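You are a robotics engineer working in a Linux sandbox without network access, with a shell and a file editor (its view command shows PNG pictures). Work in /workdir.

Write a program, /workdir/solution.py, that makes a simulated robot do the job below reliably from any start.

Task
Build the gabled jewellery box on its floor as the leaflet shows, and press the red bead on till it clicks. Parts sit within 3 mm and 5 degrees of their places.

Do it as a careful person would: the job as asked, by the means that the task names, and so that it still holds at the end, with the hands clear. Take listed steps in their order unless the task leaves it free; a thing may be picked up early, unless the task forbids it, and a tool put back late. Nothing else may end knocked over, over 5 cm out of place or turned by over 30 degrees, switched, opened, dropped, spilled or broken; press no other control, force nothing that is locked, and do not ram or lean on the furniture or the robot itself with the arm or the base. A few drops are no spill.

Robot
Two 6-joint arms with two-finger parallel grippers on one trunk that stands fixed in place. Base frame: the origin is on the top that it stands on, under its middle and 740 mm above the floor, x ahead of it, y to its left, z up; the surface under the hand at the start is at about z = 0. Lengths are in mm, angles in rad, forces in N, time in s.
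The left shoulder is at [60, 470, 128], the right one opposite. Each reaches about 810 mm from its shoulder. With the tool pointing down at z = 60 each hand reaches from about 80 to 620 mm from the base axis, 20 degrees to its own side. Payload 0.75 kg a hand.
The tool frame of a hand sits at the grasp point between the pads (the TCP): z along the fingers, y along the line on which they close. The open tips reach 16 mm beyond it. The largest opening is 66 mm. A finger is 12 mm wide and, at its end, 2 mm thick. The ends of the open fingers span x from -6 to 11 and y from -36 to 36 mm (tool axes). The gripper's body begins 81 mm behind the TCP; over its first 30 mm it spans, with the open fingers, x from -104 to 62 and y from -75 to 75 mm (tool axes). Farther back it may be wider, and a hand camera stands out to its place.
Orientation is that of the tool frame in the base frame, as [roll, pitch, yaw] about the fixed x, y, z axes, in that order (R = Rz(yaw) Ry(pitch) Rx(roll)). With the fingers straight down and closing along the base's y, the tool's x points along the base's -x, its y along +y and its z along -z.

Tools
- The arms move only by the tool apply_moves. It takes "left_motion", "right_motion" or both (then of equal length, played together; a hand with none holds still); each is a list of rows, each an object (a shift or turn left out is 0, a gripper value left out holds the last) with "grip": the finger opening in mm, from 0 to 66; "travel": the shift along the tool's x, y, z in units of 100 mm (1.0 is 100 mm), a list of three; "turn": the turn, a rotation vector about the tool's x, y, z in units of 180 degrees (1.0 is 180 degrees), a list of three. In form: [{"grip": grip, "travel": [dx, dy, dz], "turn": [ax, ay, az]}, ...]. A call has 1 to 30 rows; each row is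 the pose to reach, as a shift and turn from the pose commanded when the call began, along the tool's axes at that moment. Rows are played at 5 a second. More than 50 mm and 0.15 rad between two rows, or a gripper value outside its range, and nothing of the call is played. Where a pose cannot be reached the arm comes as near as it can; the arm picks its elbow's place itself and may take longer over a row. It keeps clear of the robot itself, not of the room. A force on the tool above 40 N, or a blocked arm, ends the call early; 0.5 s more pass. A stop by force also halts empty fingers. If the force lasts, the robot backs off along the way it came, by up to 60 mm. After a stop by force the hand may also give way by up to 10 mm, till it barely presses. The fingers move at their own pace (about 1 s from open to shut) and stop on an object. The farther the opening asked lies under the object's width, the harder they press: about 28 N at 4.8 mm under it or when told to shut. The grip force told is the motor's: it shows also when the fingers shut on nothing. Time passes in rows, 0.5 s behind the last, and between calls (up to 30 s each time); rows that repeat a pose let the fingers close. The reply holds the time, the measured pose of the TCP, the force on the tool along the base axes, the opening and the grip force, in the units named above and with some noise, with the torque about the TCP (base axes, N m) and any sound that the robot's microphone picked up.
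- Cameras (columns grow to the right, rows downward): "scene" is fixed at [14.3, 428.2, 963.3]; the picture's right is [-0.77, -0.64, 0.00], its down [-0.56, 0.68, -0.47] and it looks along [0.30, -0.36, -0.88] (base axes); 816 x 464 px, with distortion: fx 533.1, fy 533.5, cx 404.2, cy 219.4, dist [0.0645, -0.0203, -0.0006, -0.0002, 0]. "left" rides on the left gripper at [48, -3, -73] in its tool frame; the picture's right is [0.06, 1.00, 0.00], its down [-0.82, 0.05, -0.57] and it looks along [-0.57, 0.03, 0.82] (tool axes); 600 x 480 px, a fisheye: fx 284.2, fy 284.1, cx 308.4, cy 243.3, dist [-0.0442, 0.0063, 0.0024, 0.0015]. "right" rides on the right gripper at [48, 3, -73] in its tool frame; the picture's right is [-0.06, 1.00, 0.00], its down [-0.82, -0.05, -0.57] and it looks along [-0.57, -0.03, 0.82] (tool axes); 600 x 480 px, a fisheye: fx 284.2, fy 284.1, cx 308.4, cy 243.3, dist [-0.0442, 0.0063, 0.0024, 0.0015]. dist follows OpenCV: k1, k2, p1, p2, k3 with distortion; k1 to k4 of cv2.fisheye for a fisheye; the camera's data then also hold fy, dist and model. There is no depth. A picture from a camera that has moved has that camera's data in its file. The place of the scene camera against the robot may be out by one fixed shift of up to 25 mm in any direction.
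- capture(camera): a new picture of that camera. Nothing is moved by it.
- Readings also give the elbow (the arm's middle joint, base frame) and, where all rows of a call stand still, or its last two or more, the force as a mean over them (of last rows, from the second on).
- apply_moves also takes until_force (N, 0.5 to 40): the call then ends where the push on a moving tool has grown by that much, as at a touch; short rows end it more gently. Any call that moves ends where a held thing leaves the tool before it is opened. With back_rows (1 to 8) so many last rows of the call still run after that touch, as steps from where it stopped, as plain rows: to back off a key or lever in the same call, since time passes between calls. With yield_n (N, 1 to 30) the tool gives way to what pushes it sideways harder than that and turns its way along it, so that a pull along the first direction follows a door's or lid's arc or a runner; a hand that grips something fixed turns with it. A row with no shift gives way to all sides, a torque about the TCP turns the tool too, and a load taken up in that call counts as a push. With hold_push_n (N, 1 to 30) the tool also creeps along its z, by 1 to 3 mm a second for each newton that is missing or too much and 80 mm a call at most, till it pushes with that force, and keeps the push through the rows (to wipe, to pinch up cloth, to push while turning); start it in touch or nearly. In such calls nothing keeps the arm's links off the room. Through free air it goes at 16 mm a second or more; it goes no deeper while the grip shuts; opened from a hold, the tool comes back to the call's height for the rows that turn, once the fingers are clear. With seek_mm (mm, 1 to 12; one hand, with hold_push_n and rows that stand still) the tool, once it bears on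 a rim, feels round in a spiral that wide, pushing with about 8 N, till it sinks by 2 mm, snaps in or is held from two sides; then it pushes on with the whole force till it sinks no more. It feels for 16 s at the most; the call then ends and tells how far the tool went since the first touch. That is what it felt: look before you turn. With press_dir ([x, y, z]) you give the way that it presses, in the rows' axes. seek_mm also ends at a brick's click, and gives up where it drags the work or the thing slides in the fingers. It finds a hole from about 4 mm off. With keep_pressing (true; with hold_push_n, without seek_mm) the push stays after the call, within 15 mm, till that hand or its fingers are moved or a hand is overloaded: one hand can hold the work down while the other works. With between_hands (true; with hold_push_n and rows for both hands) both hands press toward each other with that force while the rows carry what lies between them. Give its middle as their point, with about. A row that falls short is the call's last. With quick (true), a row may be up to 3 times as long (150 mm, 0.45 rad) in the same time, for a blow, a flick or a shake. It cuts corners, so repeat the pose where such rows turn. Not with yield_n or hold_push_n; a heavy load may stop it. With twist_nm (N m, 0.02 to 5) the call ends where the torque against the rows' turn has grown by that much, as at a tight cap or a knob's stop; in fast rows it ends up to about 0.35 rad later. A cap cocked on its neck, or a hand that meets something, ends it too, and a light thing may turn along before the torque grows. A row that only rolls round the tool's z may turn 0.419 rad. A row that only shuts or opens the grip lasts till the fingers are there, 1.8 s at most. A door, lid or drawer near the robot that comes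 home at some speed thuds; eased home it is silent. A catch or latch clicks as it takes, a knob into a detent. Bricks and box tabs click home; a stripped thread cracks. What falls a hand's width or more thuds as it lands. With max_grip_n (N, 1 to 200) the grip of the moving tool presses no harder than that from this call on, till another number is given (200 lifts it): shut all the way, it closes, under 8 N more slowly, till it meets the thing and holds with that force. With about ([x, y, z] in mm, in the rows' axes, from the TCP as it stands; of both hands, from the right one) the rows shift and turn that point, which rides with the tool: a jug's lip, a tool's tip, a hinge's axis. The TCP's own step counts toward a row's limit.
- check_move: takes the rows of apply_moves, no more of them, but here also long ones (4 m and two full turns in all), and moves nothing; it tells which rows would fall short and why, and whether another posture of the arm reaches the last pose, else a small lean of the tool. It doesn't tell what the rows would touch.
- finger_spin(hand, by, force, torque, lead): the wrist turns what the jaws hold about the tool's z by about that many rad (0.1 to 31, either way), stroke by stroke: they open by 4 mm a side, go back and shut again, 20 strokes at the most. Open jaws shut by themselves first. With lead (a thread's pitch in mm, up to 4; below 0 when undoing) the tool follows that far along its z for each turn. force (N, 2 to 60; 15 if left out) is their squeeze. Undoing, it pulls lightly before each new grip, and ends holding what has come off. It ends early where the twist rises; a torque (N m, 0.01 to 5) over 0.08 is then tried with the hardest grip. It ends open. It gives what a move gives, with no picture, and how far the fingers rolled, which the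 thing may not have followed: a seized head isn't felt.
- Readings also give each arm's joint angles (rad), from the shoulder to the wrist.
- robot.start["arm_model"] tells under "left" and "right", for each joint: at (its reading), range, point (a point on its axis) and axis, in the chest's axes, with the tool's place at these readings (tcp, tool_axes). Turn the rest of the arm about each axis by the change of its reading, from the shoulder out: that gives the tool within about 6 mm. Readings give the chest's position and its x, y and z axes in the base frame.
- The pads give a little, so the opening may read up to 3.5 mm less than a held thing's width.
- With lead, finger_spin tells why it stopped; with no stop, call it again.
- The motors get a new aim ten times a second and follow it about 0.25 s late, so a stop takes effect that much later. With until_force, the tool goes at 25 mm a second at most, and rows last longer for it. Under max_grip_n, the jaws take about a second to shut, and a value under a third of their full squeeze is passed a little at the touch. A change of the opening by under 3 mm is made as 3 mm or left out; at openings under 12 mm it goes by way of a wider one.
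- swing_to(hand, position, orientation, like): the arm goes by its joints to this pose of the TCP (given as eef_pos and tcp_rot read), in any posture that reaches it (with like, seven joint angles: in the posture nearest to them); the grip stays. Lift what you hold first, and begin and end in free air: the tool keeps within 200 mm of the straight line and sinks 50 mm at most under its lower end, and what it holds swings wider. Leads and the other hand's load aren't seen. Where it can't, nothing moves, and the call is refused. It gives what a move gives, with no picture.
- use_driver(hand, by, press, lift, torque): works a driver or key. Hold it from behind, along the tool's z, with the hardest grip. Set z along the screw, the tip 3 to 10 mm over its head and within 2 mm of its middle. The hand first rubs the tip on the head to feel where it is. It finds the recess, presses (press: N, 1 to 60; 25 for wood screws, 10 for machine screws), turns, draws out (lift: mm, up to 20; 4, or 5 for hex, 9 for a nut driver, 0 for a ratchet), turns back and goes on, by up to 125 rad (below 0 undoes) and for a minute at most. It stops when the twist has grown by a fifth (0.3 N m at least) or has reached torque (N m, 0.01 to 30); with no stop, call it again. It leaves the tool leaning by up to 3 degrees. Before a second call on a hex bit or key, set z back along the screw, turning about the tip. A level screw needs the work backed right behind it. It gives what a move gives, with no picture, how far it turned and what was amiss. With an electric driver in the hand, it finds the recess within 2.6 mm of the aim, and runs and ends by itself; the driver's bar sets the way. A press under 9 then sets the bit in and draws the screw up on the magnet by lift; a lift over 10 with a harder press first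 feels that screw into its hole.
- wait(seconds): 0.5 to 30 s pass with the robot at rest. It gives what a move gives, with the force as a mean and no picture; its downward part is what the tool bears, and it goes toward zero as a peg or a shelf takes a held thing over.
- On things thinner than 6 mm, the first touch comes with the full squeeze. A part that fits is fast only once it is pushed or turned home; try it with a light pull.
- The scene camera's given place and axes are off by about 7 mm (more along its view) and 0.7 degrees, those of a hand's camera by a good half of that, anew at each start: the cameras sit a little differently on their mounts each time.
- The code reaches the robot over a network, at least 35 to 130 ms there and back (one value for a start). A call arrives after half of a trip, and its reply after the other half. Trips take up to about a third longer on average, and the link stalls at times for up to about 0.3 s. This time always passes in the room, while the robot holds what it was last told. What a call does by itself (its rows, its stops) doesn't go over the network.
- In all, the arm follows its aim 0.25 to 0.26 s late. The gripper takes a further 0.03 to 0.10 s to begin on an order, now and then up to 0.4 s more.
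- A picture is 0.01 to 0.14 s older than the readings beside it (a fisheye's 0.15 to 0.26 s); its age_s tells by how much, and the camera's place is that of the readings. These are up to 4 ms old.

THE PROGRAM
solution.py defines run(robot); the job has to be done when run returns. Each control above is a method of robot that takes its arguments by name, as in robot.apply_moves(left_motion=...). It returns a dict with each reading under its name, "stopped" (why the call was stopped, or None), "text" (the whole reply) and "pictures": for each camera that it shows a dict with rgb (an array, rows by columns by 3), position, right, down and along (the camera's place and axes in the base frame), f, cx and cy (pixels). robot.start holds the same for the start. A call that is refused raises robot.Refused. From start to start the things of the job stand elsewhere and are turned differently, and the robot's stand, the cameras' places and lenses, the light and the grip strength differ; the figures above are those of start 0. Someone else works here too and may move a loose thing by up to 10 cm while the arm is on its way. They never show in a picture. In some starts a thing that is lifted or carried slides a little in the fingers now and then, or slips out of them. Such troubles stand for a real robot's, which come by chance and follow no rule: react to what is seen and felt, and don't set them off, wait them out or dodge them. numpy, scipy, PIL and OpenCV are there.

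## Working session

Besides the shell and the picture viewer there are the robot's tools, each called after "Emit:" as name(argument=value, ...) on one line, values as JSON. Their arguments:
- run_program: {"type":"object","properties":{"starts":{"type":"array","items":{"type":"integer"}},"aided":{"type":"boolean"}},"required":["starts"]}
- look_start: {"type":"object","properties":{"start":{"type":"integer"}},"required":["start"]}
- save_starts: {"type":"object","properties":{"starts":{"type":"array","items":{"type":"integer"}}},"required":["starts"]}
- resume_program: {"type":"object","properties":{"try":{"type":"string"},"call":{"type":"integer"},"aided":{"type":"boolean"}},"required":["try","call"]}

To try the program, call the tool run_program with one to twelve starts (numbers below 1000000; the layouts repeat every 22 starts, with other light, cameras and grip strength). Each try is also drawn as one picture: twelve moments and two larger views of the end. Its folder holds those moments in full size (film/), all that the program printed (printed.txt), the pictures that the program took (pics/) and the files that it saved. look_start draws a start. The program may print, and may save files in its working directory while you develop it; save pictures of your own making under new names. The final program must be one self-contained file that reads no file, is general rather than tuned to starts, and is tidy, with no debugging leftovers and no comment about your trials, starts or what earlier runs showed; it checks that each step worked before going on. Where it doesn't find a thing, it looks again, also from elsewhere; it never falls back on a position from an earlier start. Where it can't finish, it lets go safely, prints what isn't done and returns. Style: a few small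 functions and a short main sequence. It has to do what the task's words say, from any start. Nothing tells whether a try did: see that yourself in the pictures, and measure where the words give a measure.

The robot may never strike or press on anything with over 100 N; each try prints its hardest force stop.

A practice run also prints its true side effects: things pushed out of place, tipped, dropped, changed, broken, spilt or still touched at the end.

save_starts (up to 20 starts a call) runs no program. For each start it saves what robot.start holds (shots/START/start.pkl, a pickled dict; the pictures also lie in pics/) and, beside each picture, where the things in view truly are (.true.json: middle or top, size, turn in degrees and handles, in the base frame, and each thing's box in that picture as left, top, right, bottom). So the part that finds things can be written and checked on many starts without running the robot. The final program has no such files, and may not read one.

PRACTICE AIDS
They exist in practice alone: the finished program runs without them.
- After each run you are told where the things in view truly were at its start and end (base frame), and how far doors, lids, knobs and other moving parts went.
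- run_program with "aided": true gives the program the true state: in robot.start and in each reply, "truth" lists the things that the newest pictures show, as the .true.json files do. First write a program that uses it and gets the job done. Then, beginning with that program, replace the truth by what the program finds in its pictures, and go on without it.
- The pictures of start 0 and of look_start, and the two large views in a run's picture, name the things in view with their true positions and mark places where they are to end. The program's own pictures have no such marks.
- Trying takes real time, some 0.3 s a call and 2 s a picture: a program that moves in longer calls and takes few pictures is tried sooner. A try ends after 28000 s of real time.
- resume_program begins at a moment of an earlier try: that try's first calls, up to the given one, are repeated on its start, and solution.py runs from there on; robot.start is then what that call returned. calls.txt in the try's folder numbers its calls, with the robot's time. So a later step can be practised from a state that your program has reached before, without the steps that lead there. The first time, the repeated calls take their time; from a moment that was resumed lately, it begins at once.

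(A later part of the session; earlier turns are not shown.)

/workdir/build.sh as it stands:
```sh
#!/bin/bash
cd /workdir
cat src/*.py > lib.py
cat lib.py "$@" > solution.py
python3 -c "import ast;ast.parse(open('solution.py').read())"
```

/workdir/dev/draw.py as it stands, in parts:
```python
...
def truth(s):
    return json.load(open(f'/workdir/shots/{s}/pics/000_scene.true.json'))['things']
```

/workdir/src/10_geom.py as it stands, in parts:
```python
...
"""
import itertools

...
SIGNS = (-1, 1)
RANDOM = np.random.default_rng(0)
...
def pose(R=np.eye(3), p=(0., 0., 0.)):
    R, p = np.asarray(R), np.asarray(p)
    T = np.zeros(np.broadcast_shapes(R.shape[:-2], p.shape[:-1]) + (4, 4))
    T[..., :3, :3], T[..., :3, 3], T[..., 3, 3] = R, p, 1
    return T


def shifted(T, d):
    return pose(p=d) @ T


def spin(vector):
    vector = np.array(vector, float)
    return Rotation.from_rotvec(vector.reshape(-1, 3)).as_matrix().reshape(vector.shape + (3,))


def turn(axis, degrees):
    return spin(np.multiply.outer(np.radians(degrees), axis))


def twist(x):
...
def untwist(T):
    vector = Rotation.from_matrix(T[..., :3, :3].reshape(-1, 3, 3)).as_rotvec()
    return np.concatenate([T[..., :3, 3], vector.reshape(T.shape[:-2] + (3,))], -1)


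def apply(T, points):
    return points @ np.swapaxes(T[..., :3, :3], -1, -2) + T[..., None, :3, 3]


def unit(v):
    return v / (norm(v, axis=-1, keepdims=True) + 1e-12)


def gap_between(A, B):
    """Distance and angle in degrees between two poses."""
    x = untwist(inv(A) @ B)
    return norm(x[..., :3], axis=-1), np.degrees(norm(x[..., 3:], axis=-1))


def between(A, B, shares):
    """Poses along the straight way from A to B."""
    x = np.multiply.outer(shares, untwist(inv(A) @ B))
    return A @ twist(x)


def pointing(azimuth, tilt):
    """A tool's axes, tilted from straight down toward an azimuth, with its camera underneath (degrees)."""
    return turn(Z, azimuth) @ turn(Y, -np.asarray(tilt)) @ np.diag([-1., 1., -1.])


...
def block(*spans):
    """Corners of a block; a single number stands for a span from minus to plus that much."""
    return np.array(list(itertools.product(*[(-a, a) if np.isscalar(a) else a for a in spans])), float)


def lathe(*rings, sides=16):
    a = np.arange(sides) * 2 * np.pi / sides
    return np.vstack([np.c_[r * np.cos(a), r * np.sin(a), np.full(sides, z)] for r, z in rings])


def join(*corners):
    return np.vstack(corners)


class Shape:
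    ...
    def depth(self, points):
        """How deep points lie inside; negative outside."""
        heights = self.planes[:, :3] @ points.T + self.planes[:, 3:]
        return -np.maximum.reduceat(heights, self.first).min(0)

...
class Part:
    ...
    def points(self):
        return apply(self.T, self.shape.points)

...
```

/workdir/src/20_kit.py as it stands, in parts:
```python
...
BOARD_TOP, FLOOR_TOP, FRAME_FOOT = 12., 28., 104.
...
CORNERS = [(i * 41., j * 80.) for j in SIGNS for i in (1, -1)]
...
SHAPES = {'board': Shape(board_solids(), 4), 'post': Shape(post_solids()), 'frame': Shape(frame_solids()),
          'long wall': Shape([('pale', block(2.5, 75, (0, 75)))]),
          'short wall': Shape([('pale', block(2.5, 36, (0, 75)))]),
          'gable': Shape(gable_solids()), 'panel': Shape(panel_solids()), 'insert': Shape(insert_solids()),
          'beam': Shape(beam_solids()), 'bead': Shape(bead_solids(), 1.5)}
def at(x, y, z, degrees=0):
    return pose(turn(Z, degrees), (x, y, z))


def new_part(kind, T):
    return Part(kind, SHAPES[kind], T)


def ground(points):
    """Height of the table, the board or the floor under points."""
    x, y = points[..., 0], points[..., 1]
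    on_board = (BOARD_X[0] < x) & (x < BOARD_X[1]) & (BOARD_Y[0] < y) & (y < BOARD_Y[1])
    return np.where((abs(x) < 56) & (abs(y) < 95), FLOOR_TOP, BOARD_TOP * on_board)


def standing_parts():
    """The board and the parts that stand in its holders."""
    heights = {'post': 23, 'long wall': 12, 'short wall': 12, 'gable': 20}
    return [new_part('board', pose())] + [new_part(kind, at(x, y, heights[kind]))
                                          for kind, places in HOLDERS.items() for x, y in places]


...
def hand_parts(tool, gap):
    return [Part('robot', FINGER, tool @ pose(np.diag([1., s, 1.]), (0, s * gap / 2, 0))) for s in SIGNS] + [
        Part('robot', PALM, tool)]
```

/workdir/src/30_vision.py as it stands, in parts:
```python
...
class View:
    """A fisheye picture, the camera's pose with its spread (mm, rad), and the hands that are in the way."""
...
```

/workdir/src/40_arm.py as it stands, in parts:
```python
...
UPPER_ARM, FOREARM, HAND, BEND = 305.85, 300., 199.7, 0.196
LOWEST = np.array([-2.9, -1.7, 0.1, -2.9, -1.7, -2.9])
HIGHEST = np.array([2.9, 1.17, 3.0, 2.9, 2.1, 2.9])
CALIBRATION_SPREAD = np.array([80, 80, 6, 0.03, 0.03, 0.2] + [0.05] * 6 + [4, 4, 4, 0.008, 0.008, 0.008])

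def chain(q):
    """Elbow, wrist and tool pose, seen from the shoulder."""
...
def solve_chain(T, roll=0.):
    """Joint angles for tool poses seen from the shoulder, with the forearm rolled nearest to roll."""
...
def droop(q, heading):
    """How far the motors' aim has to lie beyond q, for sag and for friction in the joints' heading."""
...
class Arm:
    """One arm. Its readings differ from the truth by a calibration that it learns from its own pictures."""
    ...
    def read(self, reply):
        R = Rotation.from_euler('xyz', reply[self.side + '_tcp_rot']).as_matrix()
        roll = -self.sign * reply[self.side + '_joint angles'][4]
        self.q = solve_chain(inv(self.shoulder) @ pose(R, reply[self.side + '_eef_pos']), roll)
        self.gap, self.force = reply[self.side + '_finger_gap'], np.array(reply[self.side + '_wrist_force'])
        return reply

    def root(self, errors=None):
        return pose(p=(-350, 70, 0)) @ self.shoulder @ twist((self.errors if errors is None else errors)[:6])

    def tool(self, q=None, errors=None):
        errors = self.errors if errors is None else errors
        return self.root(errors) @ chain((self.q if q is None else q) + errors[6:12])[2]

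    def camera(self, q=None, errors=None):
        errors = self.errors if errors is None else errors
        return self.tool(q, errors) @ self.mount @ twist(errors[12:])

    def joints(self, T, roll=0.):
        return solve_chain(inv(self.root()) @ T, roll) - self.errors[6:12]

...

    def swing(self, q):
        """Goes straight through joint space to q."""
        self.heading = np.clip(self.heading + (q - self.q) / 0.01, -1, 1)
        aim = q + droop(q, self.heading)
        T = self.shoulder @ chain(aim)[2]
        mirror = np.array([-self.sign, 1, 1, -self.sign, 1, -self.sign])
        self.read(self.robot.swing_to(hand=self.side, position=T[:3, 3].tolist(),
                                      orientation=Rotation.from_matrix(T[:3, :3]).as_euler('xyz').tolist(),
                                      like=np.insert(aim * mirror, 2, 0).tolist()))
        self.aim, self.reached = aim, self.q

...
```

```bash
cd /workdir && python3 - <<'E'
import re
s=open('src/40_arm.py').read()
i=s.index('    def swing(self, q):')
s=s[:i]+'''    def strain(self, q):
        """0 for an easy posture, growing toward full stretch, the joints' ends and a straight wrist; inf beyond."""
        span = norm(chain(q + self.errors[6:12])[1], axis=-1)
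        span = np.maximum(span, norm(chain(q)[1], axis=-1))
        room = np.minimum(q - LOWEST, HIGHEST - q).min(-1)
        shares = np.stack([(span - 540) / 58, 1 - room / 0.25, (0.65 - np.abs(q[..., 4])) / 0.4])
        return np.where(shares.max(0) < 1, (np.maximum(shares, 0) ** 2).sum(0), np.inf)

    def postures(self, *poses):
        """The easiest joint angles that lead through these poses without a flip of the wrist, and their strain."""
        found, strains = [], []
        for roll in (0., np.pi):
            qs = [self.joints(poses[0], roll)]
            for T in poses[1:]:
                qs.append(self.joints(T, qs[-1][..., 3]))
            qs = np.array(qs)
            smooth = (np.abs(qs - qs[0]) < 1).all((0, -1))
            found.append(qs[0])
            strains.append(np.where(smooth, self.strain(qs).max(0), np.inf))
        return np.where((strains[0] <= strains[1])[..., None], *found), np.minimum(*strains)

    def swing(self, q):
        """Goes straight through joint space to q."""
        self.heading = np.clip(self.heading + (q - self.q) / 0.01, -1, 1)
        aim = q + droop(q, self.heading)
        T = self.shoulder @ chain(aim)[2]
        mirror = np.array([-self.sign, 1, 1, -self.sign, 1, -self.sign])
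        self.read(self.robot.swing_to(hand=self.side, position=T[:3, 3].tolist(),
                                      orientation=Rotation.from_matrix(T[:3, :3]).as_euler('xyz').tolist(),
                                      like=np.insert(aim * mirror, 2, 0).tolist()))
        self.aim, self.reached = aim, self.q

    def play(self, aims, **options):
        """Leads the motors' aim through these joint angles in one call."""
        steps = untwist(inv(chain(self.aim)[2]) @ chain(np.array(aims))[2])
        rows = [{'travel': (x[:3] / 100).tolist(), 'turn': (x[3:] / np.pi).tolist()} for x in steps]
        reply = self.read(self.robot.apply_moves(**{self.side + '_motion': rows}, **options))
        self.aim, self.reached = aims[-1], self.q
        return reply

    def slide(self, T, step=15, **options):
        """Goes along a straight line to T, allowing for sag and friction."""
        start, last = self.tool(self.reached), self.reached
        distance, angle = gap_between(start, T)
        count = int(min(max(distance / step, angle / 4) + 1, 30))
        bias, aims = self.aim - last - droop(last, self.heading), []
        for q in self.joints(between(start, T, np.arange(1, count + 1) / count), self.q[3]):
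            self.heading = np.clip(self.heading + (q - last) / 0.003, -1, 1)
            aims.append(q + droop(q, self.heading) + bias)
            last = q
        return self.play(aims, **options)

    def shift(self, *ways, **options):
        """Moves the aim, without turning it, through these offsets from where the tool has got to."""
        qs = self.joints(shifted(self.tool(self.reached), np.array(ways)), self.q[3])
        offsets = chain(qs)[2][:, :3, 3] - chain(self.reached)[2][:3, 3]
        self.heading = np.clip(self.heading + (qs[-1] - self.reached) / 0.003, -1, 1)
        return self.play(solve_chain(shifted(chain(self.aim)[2], offsets), self.aim[3]), **options)

    def grip(self, opening):
        self.read(self.robot.apply_moves(**{self.side + '_motion': [{'grip': float(opening)}]}))

    def rest(self, seconds=0.5):
        return self.read(self.robot.wait(seconds=seconds))

    def look(self, other, spread=(1, 0.004)):
        picture = self.robot.capture(camera=self.side)['pictures'][self.side]
        view = View(picture, self.camera(), spread, self.hand() + other.hand())
        view.q, view.arm = self.q, self
        return view

    def hand(self):
        return hand_parts(self.tool(), self.gap)

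    def forearm(self, q):
        """Points on a sleeve round the forearm."""
        elbow, wrist, _ = chain(q + self.errors[6:12])
        axis = unit(wrist - elbow)
        side = unit(np.cross(axis, Z))
        return apply(self.root() @ pose(np.c_[side, np.cross(axis, side), axis], elbow), SLEEVE)
'''
s=s.replace("CALIBRATION_SPREAD =","SLEEVE = lathe(*[(38, z) for z in range(-30, 340, 20)], sides=10)\nCALIBRATION_SPREAD =",1)
open('src/40_arm.py','w').write(s)
E
cat > src/50_plan.py <<'E'
# ---------------------------------------------------------------- keeping clear

LEAFLET = np.array([(140 + 0.4 * z, y, z) for y in range(-220, 250, 10) for z in range(0, 270, 10)])
TRUNK = lathe(*[(50, z) for z in range(0, 700, 15)])
PEDESTAL = lathe(*[(110, z) for z in (0, 25)], *[(75, z) for z in range(40, 190, 15)], sides=32)


def hand_points(gap, every=1):
    return np.vstack([part.points()[::every] for part in hand_parts(pose(), gap)])


class Room:
    """All that one arm has to keep clear of: parts, the leaflet, the trunk and the other arm."""

    def __init__(self, arm, other, parts):
        base = arm.root() @ inv(arm.shoulder)
        robot = [apply(base, TRUNK), apply(shifted(other.root(), -128 * Z), PEDESTAL), other.forearm(other.q),
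                 apply(other.tool(), hand_points(other.gap, 3))]
        self.arm, self.robot = arm, cKDTree(np.vstack(robot))
        self.own_base = cKDTree(apply(shifted(arm.root(), -128 * Z), PEDESTAL))
        self.things = cKDTree(np.vstack([part.points() for part in parts] + [LEAFLET]), balanced_tree=False)

    def clearance(self, points):
        """Distance from points to the table and the things, or to a margin round the robot."""
        near = [tree.query(points, distance_upper_bound=30 + margin)[0].min() - margin
                for tree, margin in ((self.things, 0), (self.robot, 25), (self.own_base, 10))]
        return min(*near, points[:, 2].min(), 30)

    def clearance_at(self, q, load):
        """The clearance of the forearm and of load, which are points that ride with the tool."""
        return min(self.clearance(apply(self.arm.tool(q), load)), self.clearance(self.arm.forearm(q)))

    def passable(self, a, b, load, least):
        """Whether the swing from a to b stays clear; toward its ends it may come as near as they are."""
        count = int(np.abs(b - a).max() / 0.04) + 2
        qs = np.linspace(a, b, count)
        way = norm(np.diff(self.arm.tool(qs)[:, :3, 3], axis=0), axis=1).cumsum()
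        first, last = (self.clearance_at(q, load) for q in (a, b))
        need = np.minimum(least, np.minimum(first + 0.15 * way, last + 0.15 * (way[-1] - way)) - 2)
        return all(self.clearance_at(qs[k + 1], load) > need[k] for k in RANDOM.permutation(count - 2))

    def route(self, goal, load):
        """Postures to swing through in order to get to goal, or None."""
        start, back = self.arm.q, np.eye(6)[1]
        routes = [[goal]]
        for rise in (0.12, 0.25, 0.4, 0.6):
            a, b = start - rise * back, goal - rise * back
            routes += [[b, goal], [a, goal], [a, b, goal]]
        routes += [[start - 0.25 * back, (start + goal) / 2 + RANDOM.standard_normal(6) * 0.4 - 0.5 * back,
                    goal - 0.25 * back, goal] for _ in range(20)]
        for least in (25, 12):
            for route in routes:
                within = all(((LOWEST < q) & (q < HIGHEST)).all() for q in route[:-1])
                if within and all(self.passable(a, b, load, least) for a, b in zip([start] + route, route)):
                    return route
        return None


# ---------------------------------------------------------------- choosing grasps

PAD = np.array([2., 0., 9.])
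AROUND = [turn(Z, degrees) @ X for degrees in range(0, 180, 15)]
WIDTHS = {'post': 16, 'long wall': 5, 'short wall': 5, 'insert': 7, 'frame': 16, 'gable': 5, 'panel': 22,
          'beam': 17, 'bead': 16}
PINCHES = {'post': [((0, 0, z), axis) for z in (52, 64) for axis in (X, Y)],
           'long wall': [((0, 0, 60), X)], 'short wall': [((0, 0, 60), X)], 'insert': [((0, 0, 42), X)],
           'frame': [((0, 0, 19), X)], 'gable': [((0, 0, 28), X)], 'panel': [((3, 0, 16), Y)],
           'beam': [((0, 0, 9), X)], 'bead': [((0, 0, 10), axis) for axis in AROUND]}
LIFT = 45.


def opening(kind):
    return WIDTHS[kind] + 16


def grasps(kind):
    """Poses of the tool, in a part's frame, in which the pads pinch it and the rest of the hand clears it."""
    found = []
    for (point, axis), s in itertools.product(PINCHES[kind], SIGNS):
        upright = np.c_[np.cross(s * axis, -Z), s * axis, -Z]
        found.append(pose(upright @ turn(Y, np.arange(-120, 121, 5)), point) @ pose(p=-PAD))
    hand = hand_points(WIDTHS[kind] + 3, 2)
    return np.array([T for T in np.vstack(found) if SHAPES[kind].depth(apply(T, hand)).max() < -1])


def awkwardness(T):
    """Grows as the hand's camera comes to lie above the fingers, where they hide what is under them."""
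    return 2 * np.maximum(T[..., 2, 0], 0) + 0.5 * np.maximum(T[..., 2, 2] + 0.6, 0)


class Plan:
    """How one arm takes a part and where it puts it; the grasp is the tool's pose in the part's frame."""

    def __init__(self, arm, grasp, goal, rise, cost):
        self.arm, self.grasp, self.goal, self.rise, self.cost = arm, grasp, goal, rise, cost


def reachable(room, T, rise):
    """The strain of coming down by rise onto tool poses T."""
    return room.arm.postures(shifted(T, rise * Z), shifted(T, rise / 2 * Z), T)[1]


def tightness(room, T, rise, kind):
    """Grows as the open hand comes near to something on its way down to T; inf if it is too near."""
    hand = hand_points(opening(kind))
    q = room.arm.postures(shifted(T, rise * Z), shifted(T, rise / 2 * Z), T)[0]
    tips, rest = hand[hand[:, 2] > -5], hand[hand[:, 2] <= -5]
    near = room.clearance(room.arm.forearm(room.arm.joints(T, q[3]))) - 10
    for height in (0, 10, 25, rise):
        raised = shifted(T, height * Z)
        near = min(near, room.clearance(apply(raised, rest)), room.clearance(apply(raised, tips)) + 4)
        if near < 4.5:
            return np.inf
    return (max(14 - near, 0) / 8) ** 2


def direct_plan(rooms, part, goals, rise):
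    """The easiest plan that takes a part to one of some equivalent goals in one grasp, or None."""
    held, best = grasps(part.kind), None
    for room in rooms:
        taking = reachable(room, part.T @ held, LIFT) + 0.1 * awkwardness(part.T @ held)
        costs = np.array([taking + reachable(room, goal @ held, rise) + awkwardness(goal @ held) for goal in goals])
        for g, k in zip(*np.unravel_index(np.argsort(costs, None)[:150], costs.shape)):
            if costs[g, k] >= (best.cost if best else np.inf):
                break
            cost = costs[g, k] + tightness(room, goals[g] @ held[k], rise, part.kind)
            if cost < (best.cost if best else np.inf):
                cost += tightness(room, part.T @ held[k], LIFT, part.kind)
            if cost < (best.cost if best else np.inf):
                best = Plan(room.arm, held[k], goals[g], rise, cost)
    return best
E
cat >> src/20_kit.py <<'E'


# ---------------------------------------------------------------- the leaflet

class Step:
    """One part's place. It enters from depth above it, between or onto the parts of the supporting steps."""

    def __init__(self, kind, T, depth, supports=(), turns=(0, 180)):
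        self.kind, self.T, self.depth, self.supports, self.part = kind, T, depth, supports, None
        self.goals = np.array([T @ at(0, 0, 0, degrees) for degrees in turns])


def leaflet():
    posts = [Step('post', at(x, y, FLOOR_TOP, degrees), 10, turns=[0])
             for (x, y), degrees in zip(CORNERS, (0, -90, 90, 180))]
    walls = [Step('long wall', at(x, 0, FLOOR_TOP), 76, posts[k::2]) for k, x in enumerate((41, -41))]
    walls += [Step('short wall', at(0, y, FLOOR_TOP, 90), 76, posts[k:k + 2]) for k, y in ((2, 80), (0, -80))]
    insert = Step('insert', at(0, 0, FLOOR_TOP), 84, posts)
    frame = Step('frame', at(0, 0, FRAME_FOOT), 8, posts)
    gables = [Step('gable', at(0, y, FRAME_FOOT + 8, 90), 17, [frame]) for y in (62, -62)]
    slope = pose(turn(Y, -45), (-25.3, 0, 133.9))
    panels = [Step('panel', at(0, 0, 0, degrees) @ slope, 8, [frame], [0]) for degrees in (180, 0)]
    beam = Step('beam', at(0, 0, 159.4), 10, gables)
    bead = Step('bead', at(0, 0, 170), 11, [beam], range(0, 360, 15))
    return posts + walls + [insert, frame] + gables + panels + [beam, bead]
E
./build.sh && cat > dev/t_plan.py <<'E'
from draw import *
class Fake:
    def __init__(s, st): s.start = st
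def world(s):
    tr=truth(s); ox=max(x['centre'][0]-95 for x in tr if 'post' in x['name'])
    parts=standing_parts()
    for t in tr:
        k=t['name'].split()[-1]
        if k in ('insert','panel','beam','bead','frame'):
            sh=SHAPES[k]; R=turn(Z,t['yaw']+90); c=np.array(t['centre'])-[ox,-70,0]
            if t['tilt']>60: R=R@turn(X,90)
            p=new_part(k,pose(R,c)@pose(p=-(sh.low+sh.high)/2))
            if 0<t['tilt']<60:
                best=None
                for a in range(0,360,5):
                    T=pose(turn(turn(Z,a)@X,t['tilt'])@R,c)@pose(p=-(sh.low+sh.high)/2); P=apply(T,sh.points); pen=(ground(P)-P[:,2]).max()
                    if best is None or pen<best[0]: best=(pen,T)
                p.T=best[1]
            parts.append(p)
    st=pickle.load(open(f'/workdir/shots/{s}/start.pkl','rb'))
    arms=[Arm(Fake(st),x) for x in('left','right')]
    for a in arms:
        a.errors[0]=350-ox; a.q=a.joints(pose(pointing(0,0),(250-ox,480*a.sign+70,270)))
    return parts,arms,ox
def describe(T):
    z=T[:3,2]; return 'az%4.0f t%3.0f cam%s'%(np.degrees(np.arctan2(z[1],z[0])),np.degrees(np.arccos(-z[2])),'^' if T[2,0]>0.05 else 'v')
if __name__=='__main__':
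  for s in map(int,sys.argv[1:]):
    parts,arms,ox=world(s); steps=leaflet(); done=[]
    for step in steps:
        t0=time.time(); opts=[]
        for p in parts:
            if p.kind==step.kind and p not in done:
                rooms=[Room(a,o,[x for x in parts if x is not p]) for a,o in (arms,arms[::-1])]
                opts.append((direct_plan(rooms,p,step.goals,step.depth+25),p))
        txt=' | '.join('-' if pl is None else '%.2f'%pl.cost for pl,p in opts)
        ok=[o for o in opts if o[0]]
        if ok:
            pl,p=min(ok,key=lambda o:o[0].cost); txt+='   '+pl.arm.side+' pick '+describe(p.T@pl.grasp)+' put '+describe(pl.goal@pl.grasp)
        else: p=opts[0][1]
        p.T=step.T; done.append(p); print(s,step.kind,txt,'%.1fs'%(time.time()-t0))
E
cd dev && python3 t_plan.py 13 4
```

```text
13 post 0.10 | 0.10 | 0.10 | 0.10   left pick az -90 t 60 camv put az -90 t 60 camv 1.0s
13 post 0.02 | 0.27 | 0.41   left pick az   0 t 45 camv put az -90 t 45 camv 2.7s
13 post 0.00 | 0.00   left pick az -90 t 50 camv put az  -0 t 50 camv 0.5s
13 post 0.00   left pick az  90 t 10 camv put az -90 t 10 camv 0.2s
13 long wall 0.00 | 0.00   right pick az  90 t 35 camv put az  90 t 35 camv 0.9s
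13 long wall 0.00   right pick az   0 t  0 camv put az   0 t  0 camv 0.5s
13 short wall 0.89 | 1.30   right pick az -90 t 20 camv put az  -0 t 20 camv 1.9s
13 short wall 1.00   right pick az -90 t 25 camv put az  -0 t 25 camv 2.4s
13 insert 0.28   right pick az   0 t  0 camv put az   0 t  0 camv 1.1s
13 frame 0.00   left pick az -90 t 45 camv put az -90 t 45 camv 0.3s
13 gable 0.69 | 0.68   right pick az  90 t 70 camv put az  -0 t 70 camv 4.2s
13 gable 0.39   right pick az   0 t  0 camv put az   0 t  0 camv 3.0s
13 panel - | - 0.1s
13 panel 0.56   left pick az   0 t  5 camv put az   0 t 50 camv 0.3s
13 beam 2.18   right pick az  76 t 55 camv put az  90 t 55 camv 2.7s
13 bead 1.28   left pick az-114 t 55 camv put az -90 t 55 camv 16.6s
4 post 0.33 | 0.33 | 0.33 | 0.33   left pick az -90 t 75 camv put az -90 t 75 camv 0.9s
4 post 0.04 | 0.88 | 0.46   left pick az   0 t 55 camv put az -90 t 55 camv 2.8s
4 post 0.00 | 0.00   left pick az -90 t 50 camv put az  -0 t 50 camv 0.5s
4 post 0.00   left pick az  90 t 40 camv put az -90 t 40 camv 0.3s
4 long wall 0.00 | 0.00   right pick az  90 t 35 camv put az  90 t 35 camv 0.6s
4 long wall 0.00   right pick az  90 t 15 camv put az  90 t 15 camv 0.5s
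4 short wall 1.55 | 1.55   right pick az  90 t 25 camv put az  -0 t 25 camv 1.5s
4 short wall 0.00   right pick az   0 t  0 camv put az   0 t  0 camv 0.1s
4 insert 0.51   right pick az   3 t 10 camv put az  90 t 10 camv 1.0s
4 frame 0.00   left pick az -90 t 50 camv put az -90 t 50 camv 0.2s
4 gable 0.68 | 0.68   right pick az  90 t 70 camv put az  -0 t 70 camv 3.8s
4 gable 0.39   right pick az   0 t  0 camv put az   0 t  0 camv 2.6s
4 panel - | - 0.1s
4 panel 0.27   left pick az 162 t 21 camv put az   0 t 75 camv 0.1s
4 beam 0.71   right pick az  -7 t 32 camv put az  90 t 25 camv 2.5s
4 bead 1.08   right pick az  20 t 45 camv put az  90 t 45 camv 16.6s
```

```bash
cd /workdir && python3 - <<'E'
s=open('src/50_plan.py').read()
s=s.replace("range(0, 180, 15)]","range(0, 180, 30)]")
s=s.replace("def grasps(kind):","@functools.cache\ndef grasps(kind):")
s=s.replace('''class Room:
    """All that one arm has to keep clear of: parts, the leaflet, the trunk and the other arm."""

    def __init__(self, arm, other, parts):
        base = arm.root() @ inv(arm.shoulder)
        robot = [apply(base, TRUNK), apply(shifted(other.root(), -128 * Z), PEDESTAL), other.forearm(other.q),
                 apply(other.tool(), hand_points(other.gap, 3))]
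''','''class Room:
    """All that one arm has to keep clear of: parts, the leaflet, the trunk and, if given, the other arm."""

    def __init__(self, arm, parts, other=None):
        robot = [apply(arm.root() @ inv(arm.shoulder), TRUNK)]
        if other:
            robot += [other.forearm(other.q), apply(other.tool(), hand_points(other.gap, 3))]
''')
s+='''

def resting_places(part, room):
    """Poses in which a part would stand flat and free, on the board or on the table before it."""
    spots = np.mgrid[-230:101:25, -250:301:25].reshape(2, -1).T
    places = np.array([at(x, y, 0, degrees) for x, y in spots for degrees in range(0, 360, 30)])
    outline = block(*zip(part.shape.low - 5, part.shape.high + 5))
    levels = ground(apply(places, outline))
    places[:, 2, 3] = levels[:, 0] - part.shape.low[2]
    places = places[(np.ptp(levels, axis=1) == 0) & (levels[:, 0] <= BOARD_TOP)]
    some = part.shape.points[::len(part.shape.points) // 150]
    near = room.things.query(apply(shifted(places, 12 * Z), some), distance_upper_bound=12)[0]
    return places[near.min(1) > 11.5]


def plan_by_way_of_table(rooms, part, goals, rise):
    """A plan that puts a part down where an arm can take it anew for its goal, or None."""
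    held, places = grasps(part.kind), resting_places(part, rooms[0])
    held = held[::len(held) // 30 + 1]
    first, second = np.full((2, len(places)), np.inf)
    for room in rooms:
        there = reachable(room, places[:, None] @ held, LIFT) + 0.5 * awkwardness(places[:, None] @ held)
        ending = goals[:, None] @ held
        first = np.minimum(first, (there + reachable(room, part.T @ held, LIFT)).min(1))
        second = np.minimum(second, (there + (reachable(room, ending, rise) + awkwardness(ending)).min(0)).min(1))
    found = []
    for k in np.argsort(first + second)[:60]:
        onward = second[k] < np.inf and direct_plan(rooms, new_part(part.kind, places[k]), goals, rise)
        plan = onward and direct_plan(rooms, part, places[k][None], LIFT)
        if plan:
            plan.cost += onward.cost + 3
            found.append(plan)
        if len(found) > 3:
            break
    return min(found, key=lambda plan: plan.cost, default=None)
'''
s=s.replace('''    def __init__(self, arm, grasp, goal, rise, cost):
        self.arm, self.grasp, self.goal, self.rise, self.cost = arm, grasp, goal, rise, cost''','''    def __init__(self, arm, part, grasp, goal, rise, cost):
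        self.arm, self.part, self.grasp, self.goal, self.rise, self.cost = arm, part, grasp, goal, rise, cost''')
s=s.replace("Plan(room.arm, held[k]","Plan(room.arm, part, held[k]")
open('src/50_plan.py','w').write(s)
s=open('src/10_geom.py').read()
s=s.replace("import itertools","import functools\nimport itertools")
open('src/10_geom.py','w').write(s)
s=open('src/20_kit.py').read()
s=s.replace("range(0, 360, 15))\n    return posts","range(0, 360, 30))\n    return posts")
open('src/20_kit.py','w').write(s)
s=open('dev/t_plan.py').read()
s=s.replace("rooms=[Room(a,o,[x for x in parts if x is not p]) for a,o in (arms,arms[::-1])]","rooms=[Room(a,[x for x in parts if x is not p]) for a in arms]")
s=s.replace("        else: p=opts[0][1]\n","""        else:
            for _,p in opts:
                rooms=[Room(a,[x for x in parts if x is not p]) for a in arms]; pl=plan_by_way_of_table(rooms,p,step.goals,step.depth+25)
                txt+=' VIA '+('NONE' if not pl else '%.2f %s %s %.0f %s'%(pl.cost,pl.arm.side,pl.goal[:3,3],np.degrees(np.arctan2(pl.goal[1,0],pl.goal[0,0])),describe(pl.goal@pl.grasp)))
""")
s=s.replace("print(s,step.kind,txt,'%.1fs'%(time.time()-t0))","\n        if step.kind in ('insert','panel','beam','bead') or not ok: print(s,step.kind,txt,'%.1fs'%(time.time()-t0))")
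open('dev/t_plan.py','w').write(s)
E
./build.sh; cd dev; export OMP_NUM_THREADS=1; (python3 t_plan.py 0 2 3 6 7 > /tmp/a.txt 2>&1 &  python3 t_plan.py 8 12 14 15 16 > /tmp/b.txt 2>&1; wait); cat /tmp/a.txt /tmp/b.txt
```

```text
Still running in the background as job /tmp/bash_jobs.1000/7ac60691c20d (pid 3322).
```

```bash
cat /tmp/a.txt /tmp/b.txt; ps aux --sort=-%cpu | head -4; free -m
```

```text
/workdir/dev/t_plan.py:26: RuntimeWarning: invalid value encountered in arccos
  z=T[:3,2]; return 'az%4.0f t%3.0f cam%s'%(np.degrees(np.arctan2(z[1],z[0])),np.degrees(np.arccos(-z[2])),'^' if T[2,0]>0.05 else 'v')
0 insert 0.28   right pick az   0 t  0 camv put az   0 t  0 camv 1.1s
0 panel - | - VIA 3.22 left [-30. 225.  12.] -150 az   0 tnan camv VIA 3.92 left [-230.  125.    0.] 0 az 180 t 45 camv 29.0s
0 panel 0.56   left pick az   0 t  5 camv put az   0 t 50 camv 0.3s
0 beam 1.10   right pick az   0 t  0 camv put az   0 t  0 camv 3.0s
0 bead 1.11   left pick az  -0 t 40 camv put az -90 t 40 camv 7.2s
2 insert 0.28   right pick az   0 t  0 camv put az   0 t  0 camv 1.1s
2 panel - | - VIA 3.32 left [-30. 225.  12.] -150 az   0 tnan camv VIA NONE 35.6s
2 panel 0.56   left pick az   0 t  5 camv put az   0 t 50 camv 0.3s
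2 beam 0.97   right pick az  81 t 12 camv put az  90 t 15 camv 4.1s
2 bead 1.16   left pick az -21 t 40 camv put az -90 t 40 camv 14.4s
3 insert 0.28   right pick az   0 t  0 camv put az   0 t  0 camv 0.6s
3 panel - | - VIA 3.26 left [ -5. 225.  12.] -150 az   0 tnan camv VIA 3.80 right [-230. -175.    0.] 180 az 180 t 45 camv 37.5s
3 panel 0.56   left pick az   0 t  5 camv put az   0 t 50 camv 0.3s
3 beam 1.27   right pick az  -2 t 13 camv put az  90 t  5 camv 4.7s
3 bead 1.05   right pick az 146 t 10 camv put az  90 t 10 camv 13.9s
6 insert 0.28   right pick az   0 t  0 camv put az   0 t  0 camv 1.1s
6 panel - | - VIA 3.22 left [-30. 225.  12.] -150 az   0 tnan camv VIA 3.40 right [  20. -225.   12.] -30 az   0 t  0 camv 29.6s
6 panel 0.56   left pick az   0 t  5 camv put az   0 t 50 camv 0.3s
6 beam 1.19   right pick az  31 t 19 camv put az  90 t 10 camv 2.5s
6 bead 1.14   left pick az  20 t 40 camv put az -90 t 40 camv 14.9s
7 insert 0.28   right pick az   0 tnan camv put az   0 t  0 camv 1.1s
7 panel - | 0.88   right pick az  82 t 46 camv put az   0 t  0 camv 0.3s
7 panel 0.56   left pick az   0 t  5 camv put az   0 t 50 camv 0.2s
7 beam 0.60   right pick az 118 t 46 camv put az  90 t 50 camv 3.1s
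7 bead 1.28   left pick az   3 t 55 camv put az -90 t 55 camv 7.1s
/workdir/dev/t_plan.py:26: RuntimeWarning: invalid value encountered in arccos
  z=T[:3,2]; return 'az%4.0f t%3.0f cam%s'%(np.degrees(np.arctan2(z[1],z[0])),np.degrees(np.arccos(-z[2])),'^' if T[2,0]>0.05 else 'v')
USER       PID %CPU %MEM    VSZ   RSS TTY      STAT START   TIME COMMAND
root         1  0.2  0.3  65556 13480 ?        S<Ll 12:21   0:29 /process_api --firecracker-init --addr 0.0.0.0:2024 --max-ws-buffer-size 32768 --block-local-connections --log-vsock-port 5002 --control-vsock-port 5001 --listen-vsock-port 2024 --tcp-readiness-only --auth-required
               total        used        free      shared  buff/cache   available
Mem:            3984         387        3624          13         192        3597
Swap:              0           0           0
```

```bash
cd /workdir && pkill -f t_plan.py; python3 - <<'E'
s=open('src/10_geom.py').read()
s=s.replace('''def turn(axis, degrees):
    return spin(np.multiply.outer(np.radians(degrees), axis))
''','''def turn(axis, degrees):
    angle, cross = np.radians(degrees)[..., None, None], np.cross(np.eye(3), axis)
    return np.eye(3) + np.sin(angle) * cross + (1 - np.cos(angle)) * (cross @ cross)
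''')
open('src/10_geom.py','w').write(s)
s=open('src/40_arm.py').read()
s=s.replace('''        span = norm(chain(q + self.errors[6:12])[1], axis=-1)
        span = np.maximum(span, norm(chain(q)[1], axis=-1))
''','''        span = (UPPER_ARM + FOREARM) * np.cos((q[..., 2] + min(self.errors[8], 0) - BEND) / 2)
''')
open('src/40_arm.py','w').write(s)
s=open('src/50_plan.py').read()
s=s.replace('''def hand_points(gap, every=1):
    return np.vstack([part.points()[::every] for part in hand_parts(pose(), gap)])
''','''def thinned(points, spacing):
    return points[np.unique((points / spacing).round(), axis=0, return_index=True)[1]]


@functools.cache
def hand_points(gap):
    """Points on a hand, the denser the nearer to the fingertips."""
    points = np.vstack([part.points() for part in hand_parts(pose(), gap)])
    return np.vstack([thinned(points, 13), points[points[:, 2] > -25]])
''')
s=s.replace("hand_points(other.gap, 3)","hand_points(round(other.gap))").replace("hand_points(WIDTHS[kind] + 3, 2)","hand_points(WIDTHS[kind] + 3)")
s=s.replace('''    def clearance(self, points):
        """Distance from points to the table and the things, or to a margin round the robot."""
        near = [tree.query(points, distance_upper_bound=30 + margin)[0].min() - margin
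                for tree, margin in ((self.things, 0), (self.robot, 25), (self.own_base, 10))]
        return min(*near, points[:, 2].min(), 30)
''','''    def clearance(self, points, most=26):
        """Distance from points to the table and the things, or to a margin round the robot."""
        near = [tree.query(points, distance_upper_bound=most + margin)[0].min() - margin
                for tree, margin in ((self.things, 0), (self.robot, 25), (self.own_base, 10))]
        return min(*near, points[:, 2].min(), most)
''')
i,j=s.index("def tightness"),s.index("def direct_plan")
s=s[:i]+'''def tightness(room, T, q, rise, kind):
    """Grows as the open hand comes near to something on its way down to T; inf if it is too near."""
    hand = hand_points(opening(kind))
    tips, rest = hand[hand[:, 2] > -5], hand[hand[:, 2] <= -5]
    near = min(room.clearance(apply(T, rest), 14), room.clearance(apply(T, tips), 10) + 4)
    if near > 4.5:
        above = np.vstack([apply(shifted(T, height * Z), hand) for height in (12, 30, rise)])
        near = min(near, room.clearance(above, 14), room.clearance(room.arm.forearm(q)) - 10)
    return (max(14 - near, 0) / 8) ** 2 if near > 4.5 else np.inf


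'''+s[j:]
s=s.replace('''def reachable(room, T, rise):
    """The strain of coming down by rise onto tool poses T."""
    return room.arm.postures(shifted(T, rise * Z), shifted(T, rise / 2 * Z), T)[1]
''','''def descent(arm, T, rise):
    """The postures at tool poses T, and the strain of coming down onto them by rise."""
    return arm.postures(T, shifted(T, rise * Z))
''')
i=s.index("def direct_plan")
s=s[:i]+'''def direct_plan(rooms, part, goals, rise):
    """The easiest plan that takes a part to one of some equivalent goals in one grasp, or None."""
    held, best, least = grasps(part.kind), None, np.inf
    starts, ends = part.T @ held, goals[:, None] @ held
    for room in rooms:
        (q_start, taking), (q_end, putting) = descent(room.arm, starts, LIFT), descent(room.arm, ends, rise)
        costs = taking + 0.1 * awkwardness(starts) + putting + awkwardness(ends)
        at_start = functools.cache(lambda k: tightness(room, starts[k], q_start[k], LIFT, part.kind))
        for g, k in zip(*np.unravel_index(np.argsort(costs, None)[:300], costs.shape)):
            if costs[g, k] + 0.1 < least and costs[g, k] + at_start(k) + 0.1 < least:
                cost = costs[g, k] + at_start(k) + tightness(room, ends[g, k], q_end[g, k], rise, part.kind)
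                if cost < least:
                    best, least = Plan(room.arm, part, held[k], goals[g], rise, cost), cost
    return best


def resting_places(part, room):
    """Poses in which a part would stand flat and free, on the board or on the table before it."""
    spots = np.mgrid[-230:101:25, -250:301:25].reshape(2, -1).T
    places = np.array([at(x, y, 0, degrees) for x, y in spots for degrees in range(0, 360, 30)])
    levels = ground(apply(places, block(*zip(part.shape.low - 5, part.shape.high + 5))))
    places[:, 2, 3] = levels[:, 0] - part.shape.low[2]
    places = places[(np.ptp(levels, axis=1) == 0) & (levels[:, 0] <= BOARD_TOP)]
    near = room.things.query(apply(shifted(places, 12 * Z), thinned(part.shape.points, 14)), distance_upper_bound=11.5)
    return places[np.isinf(near[0]).all(1)]


def plan_by_way_of_table(rooms, part, goals, rise):
    """A plan that puts a part down where an arm can take it anew for its goal, or None."""
    held, places = grasps(part.kind), resting_places(part, rooms[0])
    held = held[::len(held) // 30 + 1]
    ends = goals[:, None] @ held
    first, second = np.full((2, len(places)), np.inf)
    for arm in (room.arm for room in rooms):
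        there = descent(arm, places[:, None] @ held, LIFT)[1] + 0.5 * awkwardness(places[:, None] @ held)
        first = np.minimum(first, (there + descent(arm, part.T @ held, LIFT)[1]).min(1))
        second = np.minimum(second, (there + (descent(arm, ends, rise)[1] + awkwardness(ends)).min(0)).min(1))
    found = []
    for k in np.argsort(first + second)[:60]:
        plan = first[k] + second[k] < np.inf and direct_plan(rooms, part, places[k][None], LIFT)
        onward = plan and direct_plan(rooms, new_part(part.kind, places[k]), goals, rise)
        if onward:
            plan.cost += onward.cost + 3
            found.append(plan)
        if len(found) > 3:
            break
    return min(found, key=lambda plan: plan.cost, default=None)
'''
open('src/50_plan.py','w').write(s)
s=open('dev/t_plan.py').read()
s=s.replace("np.arccos(-z[2])","np.arccos(min(1,-z[2]))")
open('dev/t_plan.py','w').write(s)
E
./build.sh; cd dev; python3 -c "
from draw import *
print(np.abs(turn(unit(np.array([1,2,3.])),30)-spin(unit(np.array([1,2,3.]))*np.radians(30))).max(), len(hand_points(20)), {k:len(grasps(k)) for k in PINCHES})"; export OMP_NUM_THREADS=1; (timeout 200 python3 -u t_plan.py 12 14 > /tmp/a.txt 2>&1 &  timeout 200 python3 -u t_plan.py 8 15 > /tmp/b.txt 2>&1; wait); cat /tmp/a.txt /tmp/b.txt
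```

```text
1.0269562977782698e-14 1032 {'post': 392, 'long wall': 98, 'short wall': 98, 'insert': 66, 'frame': 58, 'gable': 98, 'panel': 62, 'beam': 98, 'bead': 588}
12 insert 0.49   right pick az  29 t  5 camv put az  90 t  5 camv 0.1s
12 panel - | - VIA 3.77 left [-55. 225.  12.] -150 az   0 t  0 camv VIA 3.82 right [-230. -200.    0.] 180 az 180 t 35 camv 1.8s
12 panel 0.37   left pick az   0 t 30 camv put az   0 t 75 camv 0.0s
12 beam - VIA NONE 6.9s
12 bead 3.07   left pick az   0 t  0 camv put az  -0 t 90 camv 0.2s
14 insert 0.26   right pick az   0 t  0 camv put az   0 t  0 camv 0.1s
14 panel - | - VIA 3.38 left [-30. 225.  12.] -150 az  30 t 10 camv VIA 4.48 left [-230.    0.    0.] 0 az 180 t 35 camv 3.8s
14 panel 0.56   left pick az   0 t  5 camv put az   0 t 50 camv 0.1s
14 beam 1.10   right pick az   0 t  0 camv put az   0 t  0 camv 0.1s
14 bead 1.27   right pick az 139 t 25 camv put az  90 t 25 camv 0.2s
8 insert 0.49   right pick az -38 t  5 camv put az  90 t  5 camv 0.2s
8 panel - | - VIA 3.35 left [-80. 200.  12.] -150 az   0 t  0 camv VIA 3.94 right [-230. -225.    0.] 180 az  -0 t  5 camv 2.6s
8 panel 0.37   left pick az   0 t 30 camv put az   0 t 75 camv 0.0s
8 beam 1.13   right pick az   6 t 28 camv put az  90 t 20 camv 0.2s
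8 bead 1.08   left pick az-131 t 50 camv put az -90 t 50 camv 0.4s
15 insert 0.26   right pick az   0 t  0 camv put az   0 t  0 camv 0.2s
15 panel - | - VIA 3.32 left [ -5. 225.  12.] -150 az  30 t 10 camv VIA 4.18 left [-230.   25.    0.] 0 az 180 t 40 camv 3.3s
15 panel 0.56   left pick az   0 t  5 camv put az   0 t 50 camv 0.1s
15 beam 1.25   left pick az -63 t 61 camv put az -90 t 55 camv 0.1s
15 bead 1.09   left pick az-168 t 50 camv put az -90 t 50 camv 0.4s
```

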